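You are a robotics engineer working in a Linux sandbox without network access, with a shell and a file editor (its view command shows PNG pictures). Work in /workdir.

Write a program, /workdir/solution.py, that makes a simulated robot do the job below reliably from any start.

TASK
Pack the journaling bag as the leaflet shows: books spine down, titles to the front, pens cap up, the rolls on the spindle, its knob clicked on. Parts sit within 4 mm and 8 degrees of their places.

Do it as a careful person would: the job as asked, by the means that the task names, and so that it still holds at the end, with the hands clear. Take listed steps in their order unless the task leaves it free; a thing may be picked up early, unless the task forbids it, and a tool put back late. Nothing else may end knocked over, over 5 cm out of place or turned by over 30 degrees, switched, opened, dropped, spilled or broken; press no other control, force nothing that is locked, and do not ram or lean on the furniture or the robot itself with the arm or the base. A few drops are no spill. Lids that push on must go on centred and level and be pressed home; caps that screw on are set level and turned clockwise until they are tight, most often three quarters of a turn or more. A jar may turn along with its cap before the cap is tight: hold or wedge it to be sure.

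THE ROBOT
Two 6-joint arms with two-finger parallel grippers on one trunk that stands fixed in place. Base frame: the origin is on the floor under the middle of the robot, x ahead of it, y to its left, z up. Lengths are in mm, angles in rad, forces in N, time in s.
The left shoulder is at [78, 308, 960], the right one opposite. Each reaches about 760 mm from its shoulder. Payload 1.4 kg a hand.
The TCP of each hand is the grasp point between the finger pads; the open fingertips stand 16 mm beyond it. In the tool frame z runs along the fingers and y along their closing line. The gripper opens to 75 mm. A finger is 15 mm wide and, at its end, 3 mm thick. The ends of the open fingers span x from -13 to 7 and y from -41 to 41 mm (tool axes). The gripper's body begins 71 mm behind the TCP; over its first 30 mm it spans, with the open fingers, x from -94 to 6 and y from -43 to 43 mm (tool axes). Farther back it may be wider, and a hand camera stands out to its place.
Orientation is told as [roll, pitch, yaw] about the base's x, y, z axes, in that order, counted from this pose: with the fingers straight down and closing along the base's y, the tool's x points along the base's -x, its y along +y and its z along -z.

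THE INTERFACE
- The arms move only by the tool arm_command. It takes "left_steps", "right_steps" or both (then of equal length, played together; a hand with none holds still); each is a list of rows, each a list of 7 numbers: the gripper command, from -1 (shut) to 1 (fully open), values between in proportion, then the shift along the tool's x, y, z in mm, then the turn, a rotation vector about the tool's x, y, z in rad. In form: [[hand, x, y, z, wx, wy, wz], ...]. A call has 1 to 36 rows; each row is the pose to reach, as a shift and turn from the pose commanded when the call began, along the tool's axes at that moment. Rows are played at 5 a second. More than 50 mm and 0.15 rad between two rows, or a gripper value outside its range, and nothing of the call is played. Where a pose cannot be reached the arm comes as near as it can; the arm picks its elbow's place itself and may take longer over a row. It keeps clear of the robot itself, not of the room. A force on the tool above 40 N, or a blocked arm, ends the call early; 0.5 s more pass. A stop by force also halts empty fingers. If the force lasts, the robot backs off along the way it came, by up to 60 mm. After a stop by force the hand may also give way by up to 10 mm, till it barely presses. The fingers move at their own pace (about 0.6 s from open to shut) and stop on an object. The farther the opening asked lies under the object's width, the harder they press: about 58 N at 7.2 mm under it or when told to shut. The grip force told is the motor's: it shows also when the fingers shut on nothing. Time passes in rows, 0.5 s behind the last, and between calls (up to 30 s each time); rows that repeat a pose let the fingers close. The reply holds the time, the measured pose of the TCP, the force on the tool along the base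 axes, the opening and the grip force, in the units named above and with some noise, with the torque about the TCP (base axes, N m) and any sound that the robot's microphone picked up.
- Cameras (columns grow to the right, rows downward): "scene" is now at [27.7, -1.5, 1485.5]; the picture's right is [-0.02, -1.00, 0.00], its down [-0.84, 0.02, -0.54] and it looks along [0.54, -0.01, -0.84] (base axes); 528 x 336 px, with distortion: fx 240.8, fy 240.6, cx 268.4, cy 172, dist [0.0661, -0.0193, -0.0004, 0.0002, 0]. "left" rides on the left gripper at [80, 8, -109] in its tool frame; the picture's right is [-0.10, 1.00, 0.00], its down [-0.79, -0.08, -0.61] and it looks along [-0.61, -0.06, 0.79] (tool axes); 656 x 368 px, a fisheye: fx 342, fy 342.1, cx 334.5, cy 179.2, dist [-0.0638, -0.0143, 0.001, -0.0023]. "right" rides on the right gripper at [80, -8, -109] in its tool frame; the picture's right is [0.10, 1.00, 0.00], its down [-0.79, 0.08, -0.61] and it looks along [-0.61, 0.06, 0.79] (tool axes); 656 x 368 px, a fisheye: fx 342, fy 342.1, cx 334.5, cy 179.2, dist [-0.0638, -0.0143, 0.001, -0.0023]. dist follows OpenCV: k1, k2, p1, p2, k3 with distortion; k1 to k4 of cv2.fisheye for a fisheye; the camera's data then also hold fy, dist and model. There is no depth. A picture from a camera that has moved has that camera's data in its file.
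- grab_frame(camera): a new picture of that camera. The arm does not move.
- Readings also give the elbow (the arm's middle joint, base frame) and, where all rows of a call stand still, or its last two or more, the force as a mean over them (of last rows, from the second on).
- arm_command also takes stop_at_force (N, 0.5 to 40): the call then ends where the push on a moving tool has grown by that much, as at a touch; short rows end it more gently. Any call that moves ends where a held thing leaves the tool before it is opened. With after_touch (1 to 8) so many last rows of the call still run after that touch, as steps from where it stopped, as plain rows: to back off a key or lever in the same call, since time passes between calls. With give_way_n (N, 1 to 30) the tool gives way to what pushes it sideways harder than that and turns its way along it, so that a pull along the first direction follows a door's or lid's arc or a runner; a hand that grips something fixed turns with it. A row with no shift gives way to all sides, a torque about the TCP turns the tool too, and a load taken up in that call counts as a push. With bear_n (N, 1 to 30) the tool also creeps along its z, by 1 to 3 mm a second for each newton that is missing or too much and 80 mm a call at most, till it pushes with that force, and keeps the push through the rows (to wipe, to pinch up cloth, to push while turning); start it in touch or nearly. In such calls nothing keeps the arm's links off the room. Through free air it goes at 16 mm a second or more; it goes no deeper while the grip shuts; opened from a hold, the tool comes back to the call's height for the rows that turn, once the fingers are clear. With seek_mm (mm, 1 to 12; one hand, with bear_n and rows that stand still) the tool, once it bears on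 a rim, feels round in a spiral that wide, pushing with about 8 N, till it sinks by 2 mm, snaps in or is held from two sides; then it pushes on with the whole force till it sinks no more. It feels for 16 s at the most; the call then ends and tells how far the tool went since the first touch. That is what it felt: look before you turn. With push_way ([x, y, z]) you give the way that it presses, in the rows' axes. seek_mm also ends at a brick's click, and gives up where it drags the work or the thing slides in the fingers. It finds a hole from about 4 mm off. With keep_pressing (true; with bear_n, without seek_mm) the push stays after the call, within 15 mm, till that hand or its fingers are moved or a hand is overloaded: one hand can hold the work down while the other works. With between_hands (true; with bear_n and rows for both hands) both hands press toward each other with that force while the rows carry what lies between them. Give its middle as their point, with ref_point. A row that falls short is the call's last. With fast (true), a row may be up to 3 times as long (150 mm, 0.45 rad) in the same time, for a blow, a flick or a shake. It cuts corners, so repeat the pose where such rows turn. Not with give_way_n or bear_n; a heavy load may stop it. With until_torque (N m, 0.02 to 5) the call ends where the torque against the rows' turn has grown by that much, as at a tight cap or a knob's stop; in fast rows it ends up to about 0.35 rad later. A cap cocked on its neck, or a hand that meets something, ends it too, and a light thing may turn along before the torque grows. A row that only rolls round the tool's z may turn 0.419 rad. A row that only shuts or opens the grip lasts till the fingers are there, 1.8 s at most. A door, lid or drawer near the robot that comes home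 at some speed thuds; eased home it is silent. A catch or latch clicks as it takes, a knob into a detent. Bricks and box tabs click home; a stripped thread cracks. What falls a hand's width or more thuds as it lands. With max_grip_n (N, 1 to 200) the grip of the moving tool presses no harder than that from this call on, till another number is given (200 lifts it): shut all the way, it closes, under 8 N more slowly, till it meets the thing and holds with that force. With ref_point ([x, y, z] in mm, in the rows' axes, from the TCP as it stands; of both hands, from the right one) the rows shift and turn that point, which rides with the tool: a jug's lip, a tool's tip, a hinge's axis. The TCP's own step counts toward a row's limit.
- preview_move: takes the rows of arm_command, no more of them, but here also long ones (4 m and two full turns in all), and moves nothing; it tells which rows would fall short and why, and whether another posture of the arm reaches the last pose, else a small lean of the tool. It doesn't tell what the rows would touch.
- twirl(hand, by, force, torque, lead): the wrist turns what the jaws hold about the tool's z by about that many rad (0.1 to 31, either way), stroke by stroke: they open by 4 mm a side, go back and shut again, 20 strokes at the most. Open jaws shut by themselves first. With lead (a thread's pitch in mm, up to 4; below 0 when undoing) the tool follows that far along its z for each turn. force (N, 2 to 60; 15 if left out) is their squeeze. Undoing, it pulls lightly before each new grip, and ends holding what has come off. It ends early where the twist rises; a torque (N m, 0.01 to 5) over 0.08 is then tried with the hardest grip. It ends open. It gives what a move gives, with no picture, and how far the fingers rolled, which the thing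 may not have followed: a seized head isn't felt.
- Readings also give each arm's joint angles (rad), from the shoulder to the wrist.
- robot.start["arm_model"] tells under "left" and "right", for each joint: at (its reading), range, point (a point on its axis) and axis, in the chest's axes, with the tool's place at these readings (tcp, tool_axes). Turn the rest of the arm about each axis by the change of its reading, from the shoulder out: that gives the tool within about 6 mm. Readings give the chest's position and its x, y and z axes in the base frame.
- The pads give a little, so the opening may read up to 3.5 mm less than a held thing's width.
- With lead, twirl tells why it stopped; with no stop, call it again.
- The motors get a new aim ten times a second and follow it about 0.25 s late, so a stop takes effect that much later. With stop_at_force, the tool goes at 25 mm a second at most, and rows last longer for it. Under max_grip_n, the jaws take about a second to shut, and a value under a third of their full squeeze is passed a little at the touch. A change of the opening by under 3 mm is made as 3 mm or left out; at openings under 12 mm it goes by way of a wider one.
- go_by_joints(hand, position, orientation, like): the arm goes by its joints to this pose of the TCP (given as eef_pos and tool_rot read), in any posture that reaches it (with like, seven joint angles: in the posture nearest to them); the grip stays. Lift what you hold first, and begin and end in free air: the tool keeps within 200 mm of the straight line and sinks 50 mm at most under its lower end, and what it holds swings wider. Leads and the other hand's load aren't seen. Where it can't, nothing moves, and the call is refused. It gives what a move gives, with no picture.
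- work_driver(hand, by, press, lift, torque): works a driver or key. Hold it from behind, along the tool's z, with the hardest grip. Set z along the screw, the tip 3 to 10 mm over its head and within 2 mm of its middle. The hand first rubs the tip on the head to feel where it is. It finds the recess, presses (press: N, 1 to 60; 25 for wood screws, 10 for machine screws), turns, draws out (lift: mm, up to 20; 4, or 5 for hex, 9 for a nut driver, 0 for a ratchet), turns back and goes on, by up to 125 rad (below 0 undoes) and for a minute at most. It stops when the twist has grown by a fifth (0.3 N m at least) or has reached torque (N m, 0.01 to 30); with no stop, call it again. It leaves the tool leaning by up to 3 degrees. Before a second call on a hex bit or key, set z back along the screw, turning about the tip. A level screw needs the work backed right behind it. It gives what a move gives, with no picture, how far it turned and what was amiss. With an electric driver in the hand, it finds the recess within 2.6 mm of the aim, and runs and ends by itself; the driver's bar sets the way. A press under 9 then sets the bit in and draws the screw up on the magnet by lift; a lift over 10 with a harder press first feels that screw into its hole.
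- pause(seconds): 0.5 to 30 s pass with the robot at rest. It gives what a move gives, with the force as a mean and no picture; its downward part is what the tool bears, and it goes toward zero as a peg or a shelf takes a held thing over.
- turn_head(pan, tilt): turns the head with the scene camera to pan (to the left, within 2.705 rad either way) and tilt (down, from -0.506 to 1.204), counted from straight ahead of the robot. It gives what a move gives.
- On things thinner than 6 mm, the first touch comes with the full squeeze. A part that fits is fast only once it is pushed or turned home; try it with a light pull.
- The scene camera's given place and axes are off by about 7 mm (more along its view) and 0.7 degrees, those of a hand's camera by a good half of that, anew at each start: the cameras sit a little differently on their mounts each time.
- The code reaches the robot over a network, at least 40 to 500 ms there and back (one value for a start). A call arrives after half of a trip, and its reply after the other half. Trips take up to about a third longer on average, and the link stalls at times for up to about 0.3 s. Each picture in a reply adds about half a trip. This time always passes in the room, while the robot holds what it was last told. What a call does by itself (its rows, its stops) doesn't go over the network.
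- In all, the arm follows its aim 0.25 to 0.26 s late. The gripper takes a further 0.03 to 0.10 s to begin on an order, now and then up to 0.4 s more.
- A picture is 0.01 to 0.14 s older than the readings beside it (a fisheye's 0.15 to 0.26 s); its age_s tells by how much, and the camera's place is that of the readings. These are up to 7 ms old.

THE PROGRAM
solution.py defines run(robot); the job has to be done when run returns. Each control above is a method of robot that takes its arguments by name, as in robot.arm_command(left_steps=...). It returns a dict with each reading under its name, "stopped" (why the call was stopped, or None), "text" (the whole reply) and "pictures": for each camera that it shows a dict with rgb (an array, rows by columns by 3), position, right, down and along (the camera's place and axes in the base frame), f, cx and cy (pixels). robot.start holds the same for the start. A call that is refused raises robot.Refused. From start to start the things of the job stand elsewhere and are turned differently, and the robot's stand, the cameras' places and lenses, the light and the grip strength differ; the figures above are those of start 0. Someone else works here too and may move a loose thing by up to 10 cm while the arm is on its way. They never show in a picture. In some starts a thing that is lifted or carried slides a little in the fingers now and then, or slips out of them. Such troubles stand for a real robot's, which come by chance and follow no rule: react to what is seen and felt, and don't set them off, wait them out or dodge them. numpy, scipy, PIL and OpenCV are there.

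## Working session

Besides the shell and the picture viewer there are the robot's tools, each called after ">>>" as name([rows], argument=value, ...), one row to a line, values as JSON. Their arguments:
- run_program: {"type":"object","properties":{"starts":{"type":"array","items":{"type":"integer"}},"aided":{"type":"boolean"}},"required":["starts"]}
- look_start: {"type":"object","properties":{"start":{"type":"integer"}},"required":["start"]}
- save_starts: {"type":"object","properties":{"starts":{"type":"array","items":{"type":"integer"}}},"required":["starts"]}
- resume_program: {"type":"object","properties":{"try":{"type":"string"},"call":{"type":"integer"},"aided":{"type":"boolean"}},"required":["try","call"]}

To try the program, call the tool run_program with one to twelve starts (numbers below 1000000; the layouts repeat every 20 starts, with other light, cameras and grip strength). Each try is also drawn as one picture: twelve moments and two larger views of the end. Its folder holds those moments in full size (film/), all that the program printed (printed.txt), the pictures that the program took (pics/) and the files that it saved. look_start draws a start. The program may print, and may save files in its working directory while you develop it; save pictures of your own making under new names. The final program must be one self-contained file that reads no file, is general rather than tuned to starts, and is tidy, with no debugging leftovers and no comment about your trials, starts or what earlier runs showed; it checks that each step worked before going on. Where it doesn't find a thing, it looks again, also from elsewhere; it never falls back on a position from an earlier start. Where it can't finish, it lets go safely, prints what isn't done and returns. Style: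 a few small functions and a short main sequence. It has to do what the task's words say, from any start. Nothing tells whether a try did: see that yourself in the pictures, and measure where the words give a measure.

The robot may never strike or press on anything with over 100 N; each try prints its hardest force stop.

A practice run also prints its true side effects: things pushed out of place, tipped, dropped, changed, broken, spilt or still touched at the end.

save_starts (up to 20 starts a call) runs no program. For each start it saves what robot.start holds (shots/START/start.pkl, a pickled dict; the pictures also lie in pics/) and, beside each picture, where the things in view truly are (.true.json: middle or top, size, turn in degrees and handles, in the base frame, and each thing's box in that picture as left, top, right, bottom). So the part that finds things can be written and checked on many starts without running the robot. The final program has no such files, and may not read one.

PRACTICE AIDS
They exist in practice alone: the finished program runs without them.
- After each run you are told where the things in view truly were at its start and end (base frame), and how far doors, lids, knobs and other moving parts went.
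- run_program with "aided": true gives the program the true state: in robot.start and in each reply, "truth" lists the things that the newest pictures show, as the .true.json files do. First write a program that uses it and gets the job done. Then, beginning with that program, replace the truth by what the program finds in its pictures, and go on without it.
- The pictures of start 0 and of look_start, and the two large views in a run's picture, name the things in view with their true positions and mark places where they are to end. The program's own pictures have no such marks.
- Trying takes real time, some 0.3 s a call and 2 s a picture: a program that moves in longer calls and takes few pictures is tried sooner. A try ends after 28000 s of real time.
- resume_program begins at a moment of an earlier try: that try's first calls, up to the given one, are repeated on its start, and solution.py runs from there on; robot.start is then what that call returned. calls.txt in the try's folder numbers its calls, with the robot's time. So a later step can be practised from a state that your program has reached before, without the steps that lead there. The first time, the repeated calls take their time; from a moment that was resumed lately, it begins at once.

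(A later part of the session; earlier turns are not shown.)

>>> run_program(starts=[90,91,92,93,94,95,96,97,98,99])

```text
start 90: the program ran to its end; ended at 1152 s after 486 calls; force stops 0; side effects: none; picture: runs/024_start90/film.png
truly, at the start (base frame, mm): journaling bag middle [480.0, -145.0, 805.0], turned -90.0 degrees; ticket album middle [370.0, 101.0, 796.0], turned -90.0 degrees; pocket diary middle [408.0, 101.0, 802.0], turned -90.0 degrees; sketchbook middle [446.0, 101.0, 808.0], turned -90.0 degrees; travel journal middle [484.0, 101.0, 816.0], turned -90.0 degrees; felt pen middle [497.0, -378.0, 823.0], turned -89.0 degrees; felt pen middle [542.0, -325.0, 823.0], turned -89.0 degrees; felt pen middle [452.0, -431.0, 823.0], turned -89.0 degrees; felt pen middle [543.0, -377.0, 823.0], turned -89.0 degrees; felt pen middle [498.0, -430.0, 823.0], turned -89.0 degrees; short ruler middle [499.0, -326.0, 831.0], turned -89.0 degrees; paste stick middle [451.0, -379.0, 810.0], turned -89.0 degrees; sleeved eraser middle [404.0, -328.0, 798.0], turned -89.0 degrees; correction roller middle [590.0, -212.0, 786.0], turned -180.0 degrees; peg stamp middle [344.0, -322.0, 780.0], turned 114.0 degrees; small ink pad middle [382.0, -512.0, 777.0], turned -172.0 degrees
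truly, at the end (base frame, mm): journaling bag middle [481.0, -145.0, 805.0], turned -91.0 degrees; ticket album middle [481.0, -99.0, 805.0], turned -90.0 degrees; pocket diary middle [497.0, -98.0, 811.0], turned -91.0 degrees; sketchbook middle [518.0, -100.0, 817.0], turned -90.0 degrees; travel journal middle [540.0, -99.0, 825.0], turned -90.0 degrees; felt pen middle [454.0, -33.0, 827.0], turned -91.0 degrees; felt pen middle [453.0, -64.0, 827.0], turned 89.0 degrees; felt pen middle [453.0, -93.0, 827.0], turned -46.0 degrees; felt pen middle [453.0, -123.0, 827.0], turned -16.0 degrees; felt pen middle [454.0, -155.0, 827.0], turned 15.0 degrees; short ruler middle [453.0, -197.0, 835.0], turned -91.0 degrees; paste stick middle [458.0, -246.0, 812.0], turned -76.0 degrees; sleeved eraser middle [427.0, -44.0, 813.0], turned -91.0 degrees; correction roller middle [428.0, -103.0, 819.0], turned -91.0 degrees; peg stamp middle [425.0, -165.0, 813.0], turned 179.0 degrees; small ink pad middle [425.0, -229.0, 814.0], turned -91.0 degrees
Trying again: the teal roll is not where it was.
The bag is packed.
end real 3115s cpu 212s rss 350 {'go_by_joints': 3, 'arm_command': 2111, 'turn_head': 3, 'grab_frame': 481}

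start 91: the program ran to its end; ended at 1145 s after 438 calls; force stops 0; side effects: none; picture: runs/024_start91/film.png
truly, at the start (base frame, mm): journaling bag middle [425.0, -35.0, 805.0], turned -86.0 degrees; ticket album middle [335.0, 212.0, 796.0], turned -84.0 degrees; pocket diary middle [372.0, 216.0, 802.0], turned -84.0 degrees; sketchbook middle [410.0, 220.0, 808.0], turned -84.0 degrees; travel journal middle [448.0, 224.0, 816.0], turned -84.0 degrees; felt pen middle [442.0, -307.0, 823.0], turned -88.0 degrees; felt pen middle [486.0, -253.0, 823.0], turned -88.0 degrees; felt pen middle [398.0, -360.0, 823.0], turned -88.0 degrees; felt pen middle [488.0, -305.0, 823.0], turned -88.0 degrees; felt pen middle [444.0, -359.0, 823.0], turned -88.0 degrees; short ruler middle [444.0, -255.0, 831.0], turned -88.0 degrees; paste stick middle [396.0, -309.0, 810.0], turned -88.0 degrees; sleeved eraser middle [348.0, -258.0, 798.0], turned -88.0 degrees; correction roller middle [287.0, -340.0, 786.0], turned -20.0 degrees; peg stamp middle [302.0, -418.0, 780.0], turned 165.0 degrees; small ink pad middle [296.0, -183.0, 777.0], turned 89.0 degrees
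truly, at the end (base frame, mm): journaling bag middle [426.0, -35.0, 805.0], turned -86.0 degrees; ticket album middle [423.0, 11.0, 805.0], turned -86.0 degrees; pocket diary middle [439.0, 11.0, 811.0], turned -87.0 degrees; sketchbook middle [458.0, 13.0, 817.0], turned -86.0 degrees; travel journal middle [479.0, 14.0, 825.0], turned -86.0 degrees; felt pen middle [389.0, 73.0, 827.0], turned -72.0 degrees; felt pen middle [391.0, 43.0, 827.0], turned 108.0 degrees; felt pen middle [394.0, 14.0, 827.0], turned -42.0 degrees; felt pen middle [397.0, -16.0, 827.0], turned 138.0 degrees; felt pen middle [399.0, -48.0, 827.0], turned 19.0 degrees; short ruler middle [398.0, -90.0, 835.0], turned -86.0 degrees; paste stick middle [412.0, -139.0, 812.0], turned -101.0 degrees; sleeved eraser middle [365.0, 62.0, 813.0], turned -86.0 degrees; correction roller middle [368.0, 2.0, 819.0], turned -86.0 degrees; peg stamp middle [372.0, -60.0, 813.0], turned -87.0 degrees; small ink pad middle [376.0, -125.0, 814.0], turned 94.0 degrees
Trying again: the knob is not where it was.
Trying again: the grip on the knob has failed.
The bag is packed.
end real 3311s cpu 207s rss 327 {'go_by_joints': 5, 'arm_command': 2289, 'turn_head': 4, 'grab_frame': 472}

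start 92: the program ran to its end; ended at 1092 s after 435 calls; force stops 0; side effects: none; picture: runs/024_start92/film.png
truly, at the start (base frame, mm): journaling bag middle [359.0, 15.0, 805.0], turned -92.0 degrees; ticket album middle [263.0, 265.0, 796.0], turned -93.0 degrees; pocket diary middle [300.0, 264.0, 802.0], turned -93.0 degrees; sketchbook middle [338.0, 262.0, 808.0], turned -93.0 degrees; travel journal middle [376.0, 260.0, 816.0], turned -93.0 degrees; felt pen middle [373.0, -245.0, 823.0], turned -90.0 degrees; felt pen middle [419.0, -193.0, 823.0], turned -90.0 degrees; felt pen middle [327.0, -297.0, 823.0], turned -90.0 degrees; felt pen middle [419.0, -245.0, 823.0], turned -90.0 degrees; felt pen middle [373.0, -297.0, 823.0], turned -90.0 degrees; short ruler middle [376.0, -193.0, 831.0], turned -90.0 degrees; paste stick middle [327.0, -245.0, 810.0], turned -90.0 degrees; sleeved eraser middle [281.0, -193.0, 798.0], turned -90.0 degrees; correction roller middle [246.0, -234.0, 786.0], turned -71.0 degrees; peg stamp middle [226.0, -122.0, 780.0], turned -67.0 degrees; small ink pad middle [466.0, -194.0, 777.0], turned -169.0 degrees
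truly, at the end (base frame, mm): journaling bag middle [360.0, 16.0, 805.0], turned -93.0 degrees; ticket album middle [362.0, 62.0, 805.0], turned -92.0 degrees; pocket diary middle [378.0, 61.0, 811.0], turned -93.0 degrees; sketchbook middle [397.0, 59.0, 817.0], turned -93.0 degrees; travel journal middle [419.0, 60.0, 825.0], turned -93.0 degrees; felt pen middle [336.0, 126.0, 827.0], turned -63.0 degrees; felt pen middle [335.0, 98.0, 827.0], turned 117.0 degrees; felt pen middle [333.0, 68.0, 827.0], turned 117.0 degrees; felt pen middle [332.0, 38.0, 827.0], turned 117.0 degrees; felt pen middle [330.0, 8.0, 827.0], turned -2.0 degrees; short ruler middle [330.0, -35.0, 835.0], turned -92.0 degrees; paste stick middle [335.0, -87.0, 812.0], turned -123.0 degrees; sleeved eraser middle [310.0, 117.0, 813.0], turned -93.0 degrees; correction roller middle [306.0, 57.0, 819.0], turned -92.0 degrees; peg stamp middle [305.0, -4.0, 813.0], turned -93.0 degrees; small ink pad middle [301.0, -69.0, 814.0], turned -93.0 degrees
Trying again: the ink pad is not where it was.
Trying again: the bag is not where it was.
Trying again: the bag is not where it was.
The bag is packed.
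end real 2916s cpu 206s rss 337 {'go_by_joints': 7, 'arm_command': 2046, 'turn_head': 6, 'grab_frame': 436}

start 93: the program ran to its end; ended at 1022 s after 411 calls; force stops 0; side effects: none; picture: runs/024_start93/film.png
truly, at the start (base frame, mm): journaling bag middle [465.0, -49.0, 805.0], turned -97.0 degrees; ticket album middle [353.0, 205.0, 796.0], turned -88.0 degrees; pocket diary middle [391.0, 207.0, 802.0], turned -88.0 degrees; sketchbook middle [429.0, 208.0, 808.0], turned -88.0 degrees; travel journal middle [467.0, 209.0, 816.0], turned -88.0 degrees; felt pen middle [453.0, -322.0, 823.0], turned -87.0 degrees; felt pen middle [496.0, -267.0, 823.0], turned -87.0 degrees; felt pen middle [411.0, -377.0, 823.0], turned -87.0 degrees; felt pen middle [499.0, -319.0, 823.0], turned -87.0 degrees; felt pen middle [456.0, -374.0, 823.0], turned -87.0 degrees; short ruler middle [454.0, -270.0, 831.0], turned -87.0 degrees; paste stick middle [407.0, -325.0, 810.0], turned -87.0 degrees; sleeved eraser middle [358.0, -276.0, 798.0], turned -87.0 degrees; correction roller middle [291.0, -153.0, 786.0], turned -30.0 degrees; peg stamp middle [295.0, -6.0, 780.0], turned -155.0 degrees; small ink pad middle [293.0, -314.0, 777.0], turned 65.0 degrees
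truly, at the end (base frame, mm): journaling bag middle [464.0, -49.0, 805.0], turned -97.0 degrees; ticket album middle [469.0, -3.0, 805.0], turned -97.0 degrees; pocket diary middle [486.0, -8.0, 811.0], turned -97.0 degrees; sketchbook middle [505.0, -10.0, 817.0], turned -97.0 degrees; travel journal middle [527.0, -10.0, 825.0], turned -97.0 degrees; felt pen middle [449.0, 62.0, 827.0], turned -52.0 degrees; felt pen middle [445.0, 35.0, 827.0], turned 98.0 degrees; felt pen middle [441.0, 5.0, 827.0], turned 112.0 degrees; felt pen middle [437.0, -26.0, 827.0], turned 128.0 degrees; felt pen middle [435.0, -57.0, 827.0], turned 9.0 degrees; short ruler middle [430.0, -97.0, 835.0], turned -96.0 degrees; paste stick middle [430.0, -148.0, 812.0], turned -111.0 degrees; sleeved eraser middle [421.0, 56.0, 813.0], turned -97.0 degrees; correction roller middle [414.0, -4.0, 819.0], turned -97.0 degrees; peg stamp middle [407.0, -65.0, 813.0], turned 83.0 degrees; small ink pad middle [399.0, -129.0, 814.0], turned 83.0 degrees
The bag is packed.
end real 2925s cpu 191s rss 390 {'go_by_joints': 8, 'arm_command': 1979, 'turn_head': 3, 'grab_frame': 441}

start 94: the program ran to its end; ended at 2200 s after 728 calls; force stops 0; side effects: none; picture: runs/024_start94/film.png
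truly, at the start (base frame, mm): journaling bag middle [488.0, -46.0, 805.0], turned -85.0 degrees; ticket album middle [402.0, 209.0, 796.0], turned -91.0 degrees; pocket diary middle [440.0, 208.0, 802.0], turned -91.0 degrees; sketchbook middle [478.0, 207.0, 808.0], turned -91.0 degrees; travel journal middle [516.0, 207.0, 816.0], turned -91.0 degrees; felt pen middle [487.0, -289.0, 823.0], turned -88.0 degrees; felt pen middle [531.0, -235.0, 823.0], turned -88.0 degrees; felt pen middle [443.0, -342.0, 823.0], turned -88.0 degrees; felt pen middle [533.0, -287.0, 823.0], turned -88.0 degrees; felt pen middle [489.0, -341.0, 823.0], turned -88.0 degrees; short ruler middle [488.0, -236.0, 831.0], turned -88.0 degrees; paste stick middle [441.0, -290.0, 810.0], turned -88.0 degrees; sleeved eraser middle [393.0, -240.0, 798.0], turned -88.0 degrees; correction roller middle [607.0, -88.0, 786.0], turned -34.0 degrees; peg stamp middle [436.0, -397.0, 780.0], turned 52.0 degrees; small ink pad middle [567.0, -249.0, 777.0], turned 65.0 degrees
truly, at the end (base frame, mm): journaling bag middle [488.0, -46.0, 805.0], turned -85.0 degrees; ticket album middle [484.0, 0.0, 805.0], turned -85.0 degrees; pocket diary middle [501.0, 2.0, 811.0], turned -85.0 degrees; sketchbook middle [520.0, 3.0, 817.0], turned -85.0 degrees; travel journal middle [541.0, 5.0, 825.0], turned -85.0 degrees; felt pen middle [487.0, -289.0, 823.0], turned -88.0 degrees; felt pen middle [531.0, -235.0, 823.0], turned -88.0 degrees; felt pen middle [448.0, -339.0, 824.0], turned -86.0 degrees; felt pen middle [533.0, -287.0, 823.0], turned -88.0 degrees; felt pen middle [489.0, -341.0, 823.0], turned -88.0 degrees; short ruler middle [488.0, -236.0, 831.0], turned -88.0 degrees; paste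 stick middle [441.0, -290.0, 810.0], turned -88.0 degrees; sleeved eraser middle [425.0, 48.0, 813.0], turned -85.0 degrees; correction roller middle [431.0, -10.0, 819.0], turned 95.0 degrees; peg stamp middle [435.0, -72.0, 813.0], turned 5.0 degrees; small ink pad middle [680.0, -260.0, 762.0], turned 76.0 degrees
Trying again: the knob does not go in.
Trying again: the correction roller is not where it was.
Trying again: the ink pad has slipped out.
Trying again: the ink pad is not to be seen.
Trying again: the ink pad is not to be seen.
Trying again: the ink pad is not to be seen.
Trying again: the ink pad is not to be seen.
Trying again: the ink pad is not to be seen.
TIME CAP
CRASH
end real 5100s cpu 332s rss 403 {'go_by_joints': 89, 'arm_command': 3826, 'turn_head': 7, 'grab_frame': 685}

start 95: the program ran to its end; ended at 1287 s after 501 calls; force stops 0; side effects: none; picture: runs/024_start95/film.png
truly, at the start (base frame, mm): journaling bag middle [490.0, 37.0, 805.0], turned -167.0 degrees; ticket album middle [456.0, 285.0, 796.0], turned -95.0 degrees; pocket diary middle [494.0, 281.0, 802.0], turned -95.0 degrees; sketchbook middle [532.0, 278.0, 808.0], turned -95.0 degrees; travel journal middle [570.0, 275.0, 816.0], turned -95.0 degrees; felt pen middle [486.0, -223.0, 823.0], turned -93.0 degrees; felt pen middle [535.0, -174.0, 823.0], turned -93.0 degrees; felt pen middle [437.0, -272.0, 823.0], turned -93.0 degrees; felt pen middle [532.0, -226.0, 823.0], turned -93.0 degrees; felt pen middle [483.0, -275.0, 823.0], turned -93.0 degrees; short ruler middle [493.0, -171.0, 831.0], turned -93.0 degrees; paste stick middle [440.0, -220.0, 810.0], turned -93.0 degrees; sleeved eraser middle [397.0, -166.0, 798.0],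 turned -93.0 degrees; correction roller middle [411.0, -310.0, 786.0], turned 179.0 degrees; peg stamp middle [524.0, -95.0, 780.0], turned -63.0 degrees; small ink pad middle [354.0, -226.0, 777.0], turned 160.0 degrees
truly, at the end (base frame, mm): journaling bag middle [489.0, 36.0, 805.0], turned -167.0 degrees; ticket album middle [532.0, 46.0, 805.0], turned -167.0 degrees; pocket diary middle [535.0, 30.0, 811.0], turned -167.0 degrees; sketchbook middle [540.0, 11.0, 817.0], turned -167.0 degrees; travel journal middle [545.0, -10.0, 825.0], turned -167.0 degrees; felt pen middle [591.0, 87.0, 827.0], turned -107.0 degrees; felt pen middle [561.0, 82.0, 827.0], turned 16.0 degrees; felt pen middle [533.0, 75.0, 827.0], turned -47.0 degrees; felt pen middle [504.0, 68.0, 827.0], turned -47.0 degrees; felt pen middle [473.0, 62.0, 827.0], turned -93.0 degrees; short ruler middle [433.0, 50.0, 835.0], turned -167.0 degrees; paste stick middle [384.0, 35.0, 812.0], turned 27.0 degrees; sleeved eraser middle [573.0, 112.0, 813.0], turned -167.0 degrees; correction roller middle [517.0, 98.0, 819.0], turned -168.0 degrees; peg stamp middle [456.0, 85.0, 813.0], turned 13.0 degrees; small ink pad middle [392.0, 70.0, 814.0], turned -167.0 degrees
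Trying again: the correction roller is not where it was.
Trying again: the orange pen does not go in.
The bag is packed.
end real 3699s cpu 236s rss 348 {'go_by_joints': 5, 'arm_command': 2683, 'turn_head': 5, 'grab_frame': 460}

start 96: the program ran to its end; ended at 1186 s after 456 calls; force stops 0; side effects: none; picture: runs/024_start96/film.png
truly, at the start (base frame, mm): journaling bag middle [356.0, -5.0, 805.0], turned -90.0 degrees; ticket album middle [356.0, 248.0, 796.0], turned -86.0 degrees; pocket diary middle [394.0, 250.0, 802.0], turned -86.0 degrees; sketchbook middle [432.0, 253.0, 808.0], turned -86.0 degrees; travel journal middle [470.0, 255.0, 816.0], turned -86.0 degrees; felt pen middle [373.0, -245.0, 823.0], turned -90.0 degrees; felt pen middle [419.0, -193.0, 823.0], turned -90.0 degrees; felt pen middle [327.0, -297.0, 823.0], turned -90.0 degrees; felt pen middle [419.0, -245.0, 823.0], turned -90.0 degrees; felt pen middle [373.0, -297.0, 823.0], turned -90.0 degrees; short ruler middle [376.0, -193.0, 831.0], turned -90.0 degrees; paste stick middle [327.0, -245.0, 810.0], turned -90.0 degrees; sleeved eraser middle [281.0, -193.0, 798.0], turned -90.0 degrees; correction roller middle [515.0, 3.0, 786.0], turned 12.0 degrees; peg stamp middle [457.0, -178.0, 780.0], turned -176.0 degrees; small ink pad middle [248.0, -359.0, 777.0], turned 35.0 degrees
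truly, at the end (base frame, mm): journaling bag middle [358.0, -3.0, 805.0], turned -91.0 degrees; ticket album middle [357.0, 43.0, 805.0], turned -91.0 degrees; pocket diary middle [374.0, 43.0, 811.0], turned -91.0 degrees; sketchbook middle [394.0, 43.0, 817.0], turned -91.0 degrees; travel journal middle [416.0, 43.0, 825.0], turned -90.0 degrees; felt pen middle [332.0, 107.0, 827.0], turned -61.0 degrees; felt pen middle [330.0, 78.0, 827.0], turned 119.0 degrees; felt pen middle [330.0, 48.0, 827.0], turned 119.0 degrees; felt pen middle [330.0, 17.0, 827.0], turned 119.0 degrees; felt pen middle [331.0, -12.0, 827.0], turned -1.0 degrees; short ruler middle [329.0, -56.0, 835.0], turned -90.0 degrees; paste stick middle [335.0, -105.0, 812.0], turned -122.0 degrees; sleeved eraser middle [304.0, 96.0, 813.0], turned -91.0 degrees; correction roller middle [304.0, 38.0, 819.0], turned -91.0 degrees; peg stamp middle [304.0, -24.0, 813.0], turned 179.0 degrees; small ink pad middle [302.0, -88.0, 814.0], turned 87.0 degrees
The bag is packed.
end real 3236s cpu 201s rss 343 {'go_by_joints': 2, 'arm_command': 2275, 'turn_head': 3, 'grab_frame': 461}

start 97: the program ran to its end; ended at 1255 s after 467 calls; force stops 0; side effects: none; picture: runs/024_start97/film.png
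truly, at the start (base frame, mm): journaling bag middle [397.0, 5.0, 805.0], turned -98.0 degrees; ticket album middle [352.0, 256.0, 796.0], turned -74.0 degrees; pocket diary middle [388.0, 266.0, 802.0], turned -74.0 degrees; sketchbook middle [425.0, 277.0, 808.0], turned -74.0 degrees; travel journal middle [461.0, 287.0, 816.0], turned -74.0 degrees; felt pen middle [348.0, -237.0, 823.0], turned -90.0 degrees; felt pen middle [393.0, -185.0, 823.0], turned -90.0 degrees; felt pen middle [302.0, -289.0, 823.0], turned -90.0 degrees; felt pen middle [394.0, -237.0, 823.0], turned -90.0 degrees; felt pen middle [348.0, -289.0, 823.0], turned -90.0 degrees; short ruler middle [351.0, -185.0, 831.0], turned -90.0 degrees; paste stick middle [302.0, -237.0, 810.0], turned -90.0 degrees; sleeved eraser middle [255.0, -186.0, 798.0], turned -90.0 degrees; correction roller middle [401.0, -337.0, 786.0], turned -59.0 degrees; peg stamp middle [464.0, -244.0, 780.0], turned 99.0 degrees; small ink pad middle [369.0, -351.0, 777.0], turned 87.0 degrees
truly, at the end (base frame, mm): journaling bag middle [397.0, 5.0, 805.0], turned -98.0 degrees; ticket album middle [403.0, 51.0, 805.0], turned -98.0 degrees; pocket diary middle [420.0, 48.0, 811.0], turned -98.0 degrees; sketchbook middle [438.0, 47.0, 817.0], turned -98.0 degrees; travel journal middle [461.0, 44.0, 825.0], turned -98.0 degrees; felt pen middle [383.0, 119.0, 827.0], turned -68.0 degrees; felt pen middle [380.0, 89.0, 827.0], turned 111.0 degrees; felt pen middle [375.0, 59.0, 827.0], turned -10.0 degrees; felt pen middle [373.0, 29.0, 827.0], turned 112.0 degrees; felt pen middle [368.0, -1.0, 827.0], turned -8.0 degrees; short ruler middle [360.0, -43.0, 835.0], turned -98.0 degrees; paste stick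 middle [361.0, -93.0, 812.0], turned -128.0 degrees; sleeved eraser middle [356.0, 112.0, 813.0], turned -99.0 degrees; correction roller middle [348.0, 52.0, 819.0], turned -98.0 degrees; peg stamp middle [339.0, -10.0, 813.0], turned 172.0 degrees; small ink pad middle [331.0, -73.0, 814.0], turned 82.0 degrees
Trying again: the black roll is not where it was.
Trying again: the ruler is not where it was.
The bag is packed.
end real 3236s cpu 215s rss 395 {'go_by_joints': 5, 'arm_command': 2218, 'turn_head': 4, 'grab_frame': 519}

start 98: the program ran to its end; ended at 1686 s after 640 calls; force stops 0; side effects: kit knob is still touched; picture: runs/024_start98/film.png
truly, at the start (base frame, mm): journaling bag middle [488.0, -56.0, 805.0], turned -90.0 degrees; ticket album middle [427.0, 219.0, 796.0], turned -100.0 degrees; pocket diary middle [465.0, 212.0, 802.0], turned -100.0 degrees; sketchbook middle [502.0, 206.0, 808.0], turned -100.0 degrees; travel journal middle [540.0, 199.0, 816.0], turned -100.0 degrees; felt pen middle [490.0, -295.0, 823.0], turned -90.0 degrees; felt pen middle [536.0, -243.0, 823.0], turned -90.0 degrees; felt pen middle [444.0, -347.0, 823.0], turned -90.0 degrees; felt pen middle [536.0, -295.0, 823.0], turned -90.0 degrees; felt pen middle [490.0, -347.0, 823.0], turned -90.0 degrees; short ruler middle [494.0, -243.0, 831.0], turned -90.0 degrees; paste stick middle [444.0, -295.0, 810.0], turned -90.0 degrees; sleeved eraser middle [398.0, -243.0, 798.0], turned -90.0 degrees; correction roller middle [375.0, -41.0, 786.0], turned 66.0 degrees; peg stamp middle [389.0, -413.0, 780.0], turned -150.0 degrees; small ink pad middle [332.0, -276.0, 777.0], turned -72.0 degrees
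truly, at the end (base frame, mm): journaling bag middle [490.0, -56.0, 805.0], turned -90.0 degrees; ticket album middle [490.0, -10.0, 805.0], turned -90.0 degrees; pocket diary middle [505.0, -10.0, 811.0], turned -90.0 degrees; sketchbook middle [526.0, -10.0, 817.0], turned -90.0 degrees; travel journal middle [547.0, -11.0, 825.0], turned -90.0 degrees; felt pen middle [490.0, -295.0, 823.0], turned -90.0 degrees; felt pen middle [536.0, -243.0, 823.0], turned -90.0 degrees; felt pen middle [444.0, -347.0, 823.0], turned -90.0 degrees; felt pen middle [536.0, -295.0, 823.0], turned -90.0 degrees; felt pen middle [490.0, -347.0, 823.0], turned -90.0 degrees; short ruler middle [494.0, -243.0, 831.0], turned -90.0 degrees; paste stick middle [444.0, -295.0, 810.0], turned -90.0 degrees; sleeved eraser middle [398.0, -243.0, 798.0], turned -90.0 degrees; correction roller middle [375.0, -41.0, 786.0], turned 66.0 degrees; peg stamp middle [389.0, -413.0, 780.0], turned -150.0 degrees; small ink pad middle [332.0, -276.0, 777.0], turned -72.0 degrees
Trying again: the knob does not go in.
Trying again: the knob does not go in.
Trying again: the knob does not go in.
Trying again: the knob does not go in.
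TIME CAP
CRASH
end real 5132s cpu 200s rss 349 {'go_by_joints': 157, 'arm_command': 4143, 'turn_head': 13, 'grab_frame': 348}

start 99: the program ran to its end; ended at 2074 s after 685 calls; force stops 0; side effects: none; picture: runs/024_start99/film.png
truly, at the start (base frame, mm): journaling bag middle [431.0, -7.0, 805.0], turned -102.0 degrees; ticket album middle [323.0, 270.0, 796.0], turned -95.0 degrees; pocket diary middle [360.0, 266.0, 802.0], turned -95.0 degrees; sketchbook middle [398.0, 262.0, 808.0], turned -95.0 degrees; travel journal middle [436.0, 259.0, 816.0], turned -95.0 degrees; felt pen middle [360.0, -253.0, 823.0], turned -91.0 degrees; felt pen middle [407.0, -202.0, 823.0], turned -91.0 degrees; felt pen middle [313.0, -304.0, 823.0], turned -91.0 degrees; felt pen middle [406.0, -254.0, 823.0], turned -91.0 degrees; felt pen middle [359.0, -305.0, 823.0], turned -91.0 degrees; short ruler middle [365.0, -201.0, 831.0], turned -91.0 degrees; paste stick middle [314.0, -252.0, 810.0], turned -91.0 degrees; sleeved eraser middle [269.0, -198.0, 798.0], turned -91.0 degrees; correction roller middle [239.0, 13.0, 786.0], turned 52.0 degrees; peg stamp middle [459.0, -309.0, 780.0], turned -178.0 degrees; small ink pad middle [468.0, -196.0, 777.0], turned 34.0 degrees
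truly, at the end (base frame, mm): journaling bag middle [430.0, -7.0, 805.0], turned -102.0 degrees; ticket album middle [439.0, 35.0, 805.0], turned -102.0 degrees; pocket diary middle [456.0, 34.0, 811.0], turned -102.0 degrees; sketchbook middle [475.0, 28.0, 817.0], turned -102.0 degrees; travel journal middle [496.0, 23.0, 825.0], turned -102.0 degrees; felt pen middle [360.0, -253.0, 823.0], turned -91.0 degrees; felt pen middle [407.0, -202.0, 823.0], turned -91.0 degrees; felt pen middle [313.0, -304.0, 823.0], turned -91.0 degrees; felt pen middle [406.0, -254.0, 823.0], turned -91.0 degrees; felt pen middle [359.0, -305.0, 823.0], turned -91.0 degrees; short ruler middle [365.0, -201.0, 831.0], turned -91.0 degrees; paste stick middle [314.0, -252.0, 810.0], turned -91.0 degrees; sleeved eraser middle [416.0, 91.0, 819.0], turned -101.0 degrees; correction roller middle [239.0, 13.0, 786.0], turned 52.0 degrees; peg stamp middle [459.0, -309.0, 780.0], turned -178.0 degrees; small ink pad middle [468.0, -196.0, 777.0], turned 34.0 degrees
Trying again: the travel journal has slipped out.
Trying again: the eraser does not go in.
Trying again: the eraser does not go in.
Trying again: the eraser is not where it was.
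Trying again: the eraser is not to be seen.
Trying again: the eraser is not to be seen.
Trying again: the eraser is not to be seen.
Trying again: the eraser is not to be seen.
TIME CAP
CRASH
end real 5123s cpu 447s rss 379 {'go_by_joints': 16, 'arm_command': 3748, 'turn_head': 9, 'grab_frame': 611}
```

```bash
cd /workdir && for s in 90 91 92 93 94 95 96 97 98 99; do echo == $s; grep -E "MISHAP|STOPPED|TEXT|CLICK|MISSING|ENTER.*False|SINK.*False|FAILED" runs/024_start$s/notes.txt | cut -c1-220 | head -50; done
```

```text
== 90
[142] MISHAP the teal roll is not where it was
[274] TEXT heard: snap
[275] CLICK True xyz [  0.3  -0.5 -10.2] deg [ 0.3  0.2 -0.2] F [ 0.1  0.1 -2.4]
== 91
[62] ENTER ticket album False
[86] ENTER pocket diary False
[191] MISHAP the knob is not where it was
[211] MISHAP the grip on the knob has failed
[234] TEXT heard: snap
[235] CLICK True xyz [  0.4  -2.2 -10.2] deg [-0.3 -0.   0.1] F [ 0.4 -0.3 -1.9]
== 92
[118] ENTER travel journal False
[204] TEXT heard: snap
[205] CLICK True xyz [  0.1  -1.7 -10.6] deg [ 0.  -0.3 -0.1] F [-0.1  1.  -2.2]
[264] MISHAP the ink pad is not where it was
[349] MISHAP the bag is not where it was
[397] MISHAP the bag is not where it was
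== 93
[121] ENTER travel journal False
[204] TEXT heard: snap
[204] STOPPED stopped in row 7 (left hand): the arm was blocked; the commanded pose is now the measured one
[207] CLICK True xyz [  1.7  -0.8 -11.5] deg [-0.2 -0.2  0.1] F [ 1.3 -0.2 -0.3]
== 94
[199] STOPPED stopped in row 8 (left hand): the arm was blocked; the commanded pose is now the measured one
[204] CLICK False xyz [ 1.3 -0.1 -9.7] deg [ 0.3 -0.4 -0.2] F [-1.8  1.4  1.9]
[212] STOPPED stopped in row 8 (left hand): the arm was blocked; the commanded pose is now the measured one
[217] CLICK False xyz [ 1.6 -0.3 -9.7] deg [-0.  -0.6  0. ] F [-2.2  2.1  1.5]
[225] STOPPED stopped in row 8 (left hand): the arm was blocked; the commanded pose is now the measured one
[230] CLICK False xyz [ 2.6  0.3 -8.9] deg [ 0.  -0.6 -0.1] F [-1.8  1.3  2.2]
[238] STOPPED stopped in row 8 (left hand): the arm was blocked; the commanded pose is now the measured one
[243] CLICK False xyz [ 1.3  0.2 -6.9] deg [-0.4 -0.3  0.1] F [-0.8  0.   0.6]
[252] STOPPED stopped in row 8 (left hand): the arm was blocked; the commanded pose is now the measured one
[257] CLICK False xyz [ 1.8  0.1 -9.8] deg [ 0.3 -0.8 -0. ] F [0.3 0.8 2. ]
[265] STOPPED stopped in row 8 (left hand): the arm was blocked; the commanded pose is now the measured one
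[270] CLICK False xyz [ 1.5  0.5 -8.9] deg [-0.1 -0.3 -0. ] F [ 0.4 -0.8  0.7]
[271] MISHAP the knob does not go in
[288] STOPPED stopped in row 8 (left hand): the arm was blocked; the commanded pose is now the measured one
[293] CLICK False xyz [ 5.5  0.2 -1.3] deg [-0.3 -1.5  0.1] F [-0.7  0.1  3.3]
[301] STOPPED stopped in row 8 (left hand): the arm was blocked; the commanded pose is now the measured one
[306] CLICK False xyz [ 1.7 -0.3 -8.8] deg [-0.1 -0.5  0.2] F [1.6 0.5 0.5]
[314] STOPPED stopped in row 8 (left hand): the arm was blocked; the commanded pose is now the measured one
[319] CLICK False xyz [ 4.8 -0.3 -1.2] deg [ 0.2 -1.5 -0.1] F [ 1.8 -1.1  4.3]
[327] STOPPED stopped in row 8 (left hand): the arm was blocked; the commanded pose is now the measured one
[332] CLICK False xyz [ 1.7 -0.3 -9.1] deg [ 0.3 -0.5 -0.2] F [ 2.  -1.6  0.5]
[341] TEXT heard: snap
[341] STOPPED stopped in row 8 (left hand): the arm was blocked; the commanded pose is now the measured one
[344] CLICK True xyz [  2.6   0.1 -10.1] deg [ 0.  -0.7  0.2] F [ 4.2 -3.8  2.2]
[367] MISHAP the correction roller is not where it was
[415] TEXT stopped in row 7 (right hand): the held thing left the tool; the commanded pose is now the measured one
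[415] STOPPED stopped in row 7 (right hand): the held thing left the tool; the commanded pose is now the measured one
[417] MISHAP the ink pad has slipped out
[433] MISSING ink pad [ 564.4 -251.1] 64.0
[460] MISSING ink pad [ 564.4 -251.1] 64.0
[466] MISHAP the ink pad is not to be seen
[479] MISSING ink pad [ 564.4 -251.1] 64.0
[517] MISSING ink pad [ 564.4 -251.1] 64.0
[523] MISHAP the ink pad is not to be seen
[537] MISSING ink pad [ 564.4 -251.1] 64.0
[569] MISSING ink pad [ 564.4 -251.1] 64.0
[576] MISHAP the ink pad is not to be seen
[594] MISSING ink pad [ 564.4 -251.1] 64.0
[630] MISSING ink pad [ 564.4 -251.1] 64.0
[637] MISHAP the ink pad is not to be seen
[650] MISSING ink pad [ 564.4 -251.1] 64.0
[682] MISSING ink pad [ 564.4 -251.1] 64.0
[688] MISHAP the ink pad is not to be seen
[702] MISSING ink pad [ 564.4 -251.1] 64.0
== 95
[94] ENTER pocket diary False
[100] ENTER pocket diary False
[106] ENTER pocket diary False
[131] ENTER sketchbook False
[234] TEXT heard: snap
[235] CLICK True xyz [  0.3  -0.7 -11.6] deg [ 0.2  0.1 -0.1] F [-0.3  2.9 -4.3]
[258] MISHAP the correction roller is not where it was
[389] ENTER orange pen False
[395] ENTER orange pen False
[401] ENTER orange pen False
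[407] ENTER orange pen False
[413] ENTER orange pen False
[419] ENTER orange pen False
[420] MISHAP the orange pen does not go in
[436] ENTER orange pen False
== 96
[202] TEXT heard: snap
[203] CLICK True xyz [  1.7  -2.2 -11.1] deg [-0.3 -0.3 -0.3] F [ 1.5 -1.6 -2.4]
[241] ENTER correction roller False
[247] ENTER correction roller False
[253] ENTER correction roller False
[259] ENTER correction roller False
[265] ENTER correction roller False
== 97
[57] MISSING correction roller [0. 0.] 0.0
[173] MISHAP the black roll is not where it was
[225] TEXT heard: snap
[226] CLICK True xyz [  1.8   1.5 -10.3] deg [ 0.1  0.1 -0.1] F [ 1.2 -1.4 -0.5]
[247] MISSING correction roller [0. 0.] 0.0
[353] MISHAP the ruler is not where it was
== 98
[171] ENTER black roll False
[198] STOPPED stopped in row 8 (left hand): the arm was blocked; the commanded pose is now the measured one
[203] CLICK False xyz [ 0.1  1.2 -9.4] deg [ 0.3 -0.2 -0.1] F [-0.6 -0.6  1.1]
[211] STOPPED stopped in row 8 (left hand): the arm was blocked; the commanded pose is now the measured one
[217] CLICK False xyz [ 2.7  4.4 -1.1] deg [ 1.5 -0.6 -0.1] F [-1.3  2.3  2.1]
[226] STOPPED stopped in row 8 (left hand): the arm was blocked; the commanded pose is now the measured one
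[231] CLICK False xyz [ 0.9  0.4 -7.6] deg [ 0.4  0.2 -0.1] F [-0.4  1.1  0.6]
[239] STOPPED stopped in row 8 (left hand): the arm was blocked; the commanded pose is now the measured one
[244] CLICK False xyz [ 1.2  0.6 -9.6] deg [ 0.3 -0.1 -0.1] F [-0.2  0.7  0.8]
[252] STOPPED stopped in row 8 (left hand): the arm was blocked; the commanded pose is now the measured one
[257] CLICK False xyz [ 0.5  1.1 -9.8] deg [ 0.4 -0.1 -0.1] F [-1.4  1.3  1.6]
[265] STOPPED stopped in row 8 (left hand): the arm was blocked; the commanded pose is now the measured one
[270] CLICK False xyz [ 0.3  2.3 -9.6] deg [ 0.6 -0.3 -0.1] F [-0.3 -1.4  4.2]
[271] MISHAP the knob does not go in
[288] STOPPED stopped in row 8 (left hand): the arm was blocked; the commanded pose is now the measured one
[293] CLICK False xyz [ 1.   1.5 -9.1] deg [ 0.6 -0.3 -0.2] F [ 0.4 -1.   1. ]
[301] STOPPED stopped in row 8 (left hand): the arm was blocked; the commanded pose is now the measured one
[306] CLICK False xyz [ 1.5  1.  -9.5] deg [ 0.4 -0.3 -0.1] F [-3.3  2.6  0.3]
[314] STOPPED stopped in row 8 (left hand): the arm was blocked; the commanded pose is now the measured one
[319] CLICK False xyz [ 1.8  1.2 -8.3] deg [ 0.5 -0.2 -0.2] F [ 1.  -0.9  0.5]
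[327] STOPPED stopped in row 8 (left hand): the arm was blocked; the commanded pose is now the measured one
[332] CLICK False xyz [ 2.2  4.8 -1.6] deg [ 1.4 -0.6 -0.3] F [-1.1  1.3  2. ]
[340] STOPPED stopped in row 8 (left hand): the arm was blocked; the commanded pose is now the measured one
[345] CLICK False xyz [ 1.8  2.5 -9.6] deg [ 0.8 -0.2  0. ] F [ 1.9 -1.7  2.2]
[353] STOPPED stopped in row 8 (left hand): the arm was blocked; the commanded pose is now the measured one
[358] CLICK False xyz [ 1.2  2.  -9.5] deg [ 0.4 -0.4 -0.2] F [ 0.6 -1.7  0.4]
[359] MISHAP the knob does not go in
[389] STOPPED stopped in row 8 (left hand): the arm was blocked; the commanded pose is now the measured one
[394] CLICK False xyz [ 1.8  0.5 -8.4] deg [ 0.4 -0.4  0.1] F [ 1.3 -0.9  1.9]
[403] STOPPED stopped in row 8 (left hand): the arm was blocked; the commanded pose is now the measured one
[408] CLICK False xyz [ 1.5  1.  -9.6] deg [ 0.4 -0.5 -0.1] F [ 1.2 -1.9  0.6]
[416] STOPPED stopped in row 8 (left hand): the arm was blocked; the commanded pose is now the measured one
[421] CLICK False xyz [ 1.9  1.8 -9.7] deg [ 0.5 -0.5 -0.1] F [ 1.5 -2.   2.9]
[430] STOPPED stopped in row 8 (left hand): the arm was blocked; the commanded pose is now the measured one
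[436] CLICK False xyz [ 3.   3.6 -1.4] deg [ 1.  -1.2  0.1] F [-3.2  1.9  2.5]
[444] STOPPED stopped in row 8 (left hand): the arm was blocked; the commanded pose is now the measured one
[449] CLICK False xyz [ 4.8  4.4 -1.4] deg [ 1.4 -1.2 -0.3] F [ 1.  -1.3  3.6]
[457] STOPPED stopped in row 8 (left hand): the arm was blocked; the commanded pose is now the measured one
[462] CLICK False xyz [ 2.5  2.4 -3.2] deg [ 0.7 -0.9 -0.2] F [ 0.2 -0.1  2. ]
[463] MISHAP the knob does not go in
[482] STOPPED stopped in row 8 (left hand): the arm was blocked; the commanded pose is now the measured one
[487] CLICK False xyz [ 2.8  1.4 -9.9] deg [ 0.6 -0.5 -0.2] F [-0.9  0.   0.2]
[495] STOPPED stopped in row 8 (left hand): the arm was blocked; the commanded pose is now the measured one
[500] CLICK False xyz [ 2.   2.  -8.6] deg [ 0.5 -0.8 -0.1] F [-2.2  0.3  0.4]
[508] STOPPED stopped in row 8 (left hand): the arm was blocked; the commanded pose is now the measured one
[513] CLICK False xyz [ 2.4  1.9 -8.6] deg [ 0.6 -0.7 -0.2] F [-1.6  0.9  0.3]
[521] STOPPED stopped in row 8 (left hand): the arm was blocked; the commanded pose is now the measured one
[526] CLICK False xyz [ 2.5  1.8 -8.9] deg [ 0.5 -0.6  0.1] F [-2.3  0.3  0.4]
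[532] ENTER knob False
[538] ENTER knob False
== 99
[65] ENTER ticket album False
[122] TEXT stopped in row 1 (left hand): the held thing left the tool; the commanded pose is now the measured one
[122] STOPPED stopped in row 1 (left hand): the held thing left the tool; the commanded pose is now the measured one
[124] MISHAP the travel journal has slipped out
[242] TEXT heard: snap
[243] CLICK True xyz [  1.3   0.9 -10.7] deg [0.2 0.1 0.2] F [-2.3  2.4 -2.6]
[260] ENTER eraser False
[266] ENTER eraser False
[272] ENTER eraser False
[278] ENTER eraser False
[284] ENTER eraser False
[290] ENTER eraser False
[291] MISHAP the eraser does not go in
[306] ENTER eraser False
[312] ENTER eraser False
[318] ENTER eraser False
[324] ENTER eraser False
[330] ENTER eraser False
[336] ENTER eraser False
[337] MISHAP the eraser does not go in
[352] ENTER eraser False
[358] ENTER eraser False
[364] ENTER eraser False
[396] MISHAP the eraser is not where it was
[412] MISSING eraser [399.1  93.9] -102.0
[449] MISSING eraser [398.9  94. ] -102.0
[455] MISHAP the eraser is not to be seen
[471] MISSING eraser [398.9  93.9] -102.0
[510] MISSING eraser [398.8  93.8] -102.0
[517] MISHAP the eraser is not to be seen
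[536] MISSING eraser [398.6  93.7] -102.0
[575] MISSING eraser [398.5  93.5] -102.0
[582] MISHAP the eraser is not to be seen
[601] MISSING eraser [398.4  93.5] -102.0
[639] MISSING eraser [398.4  93.5] -102.0
[645] MISHAP the eraser is not to be seen
[657] MISSING eraser [398.4  93.6] -103.0
```

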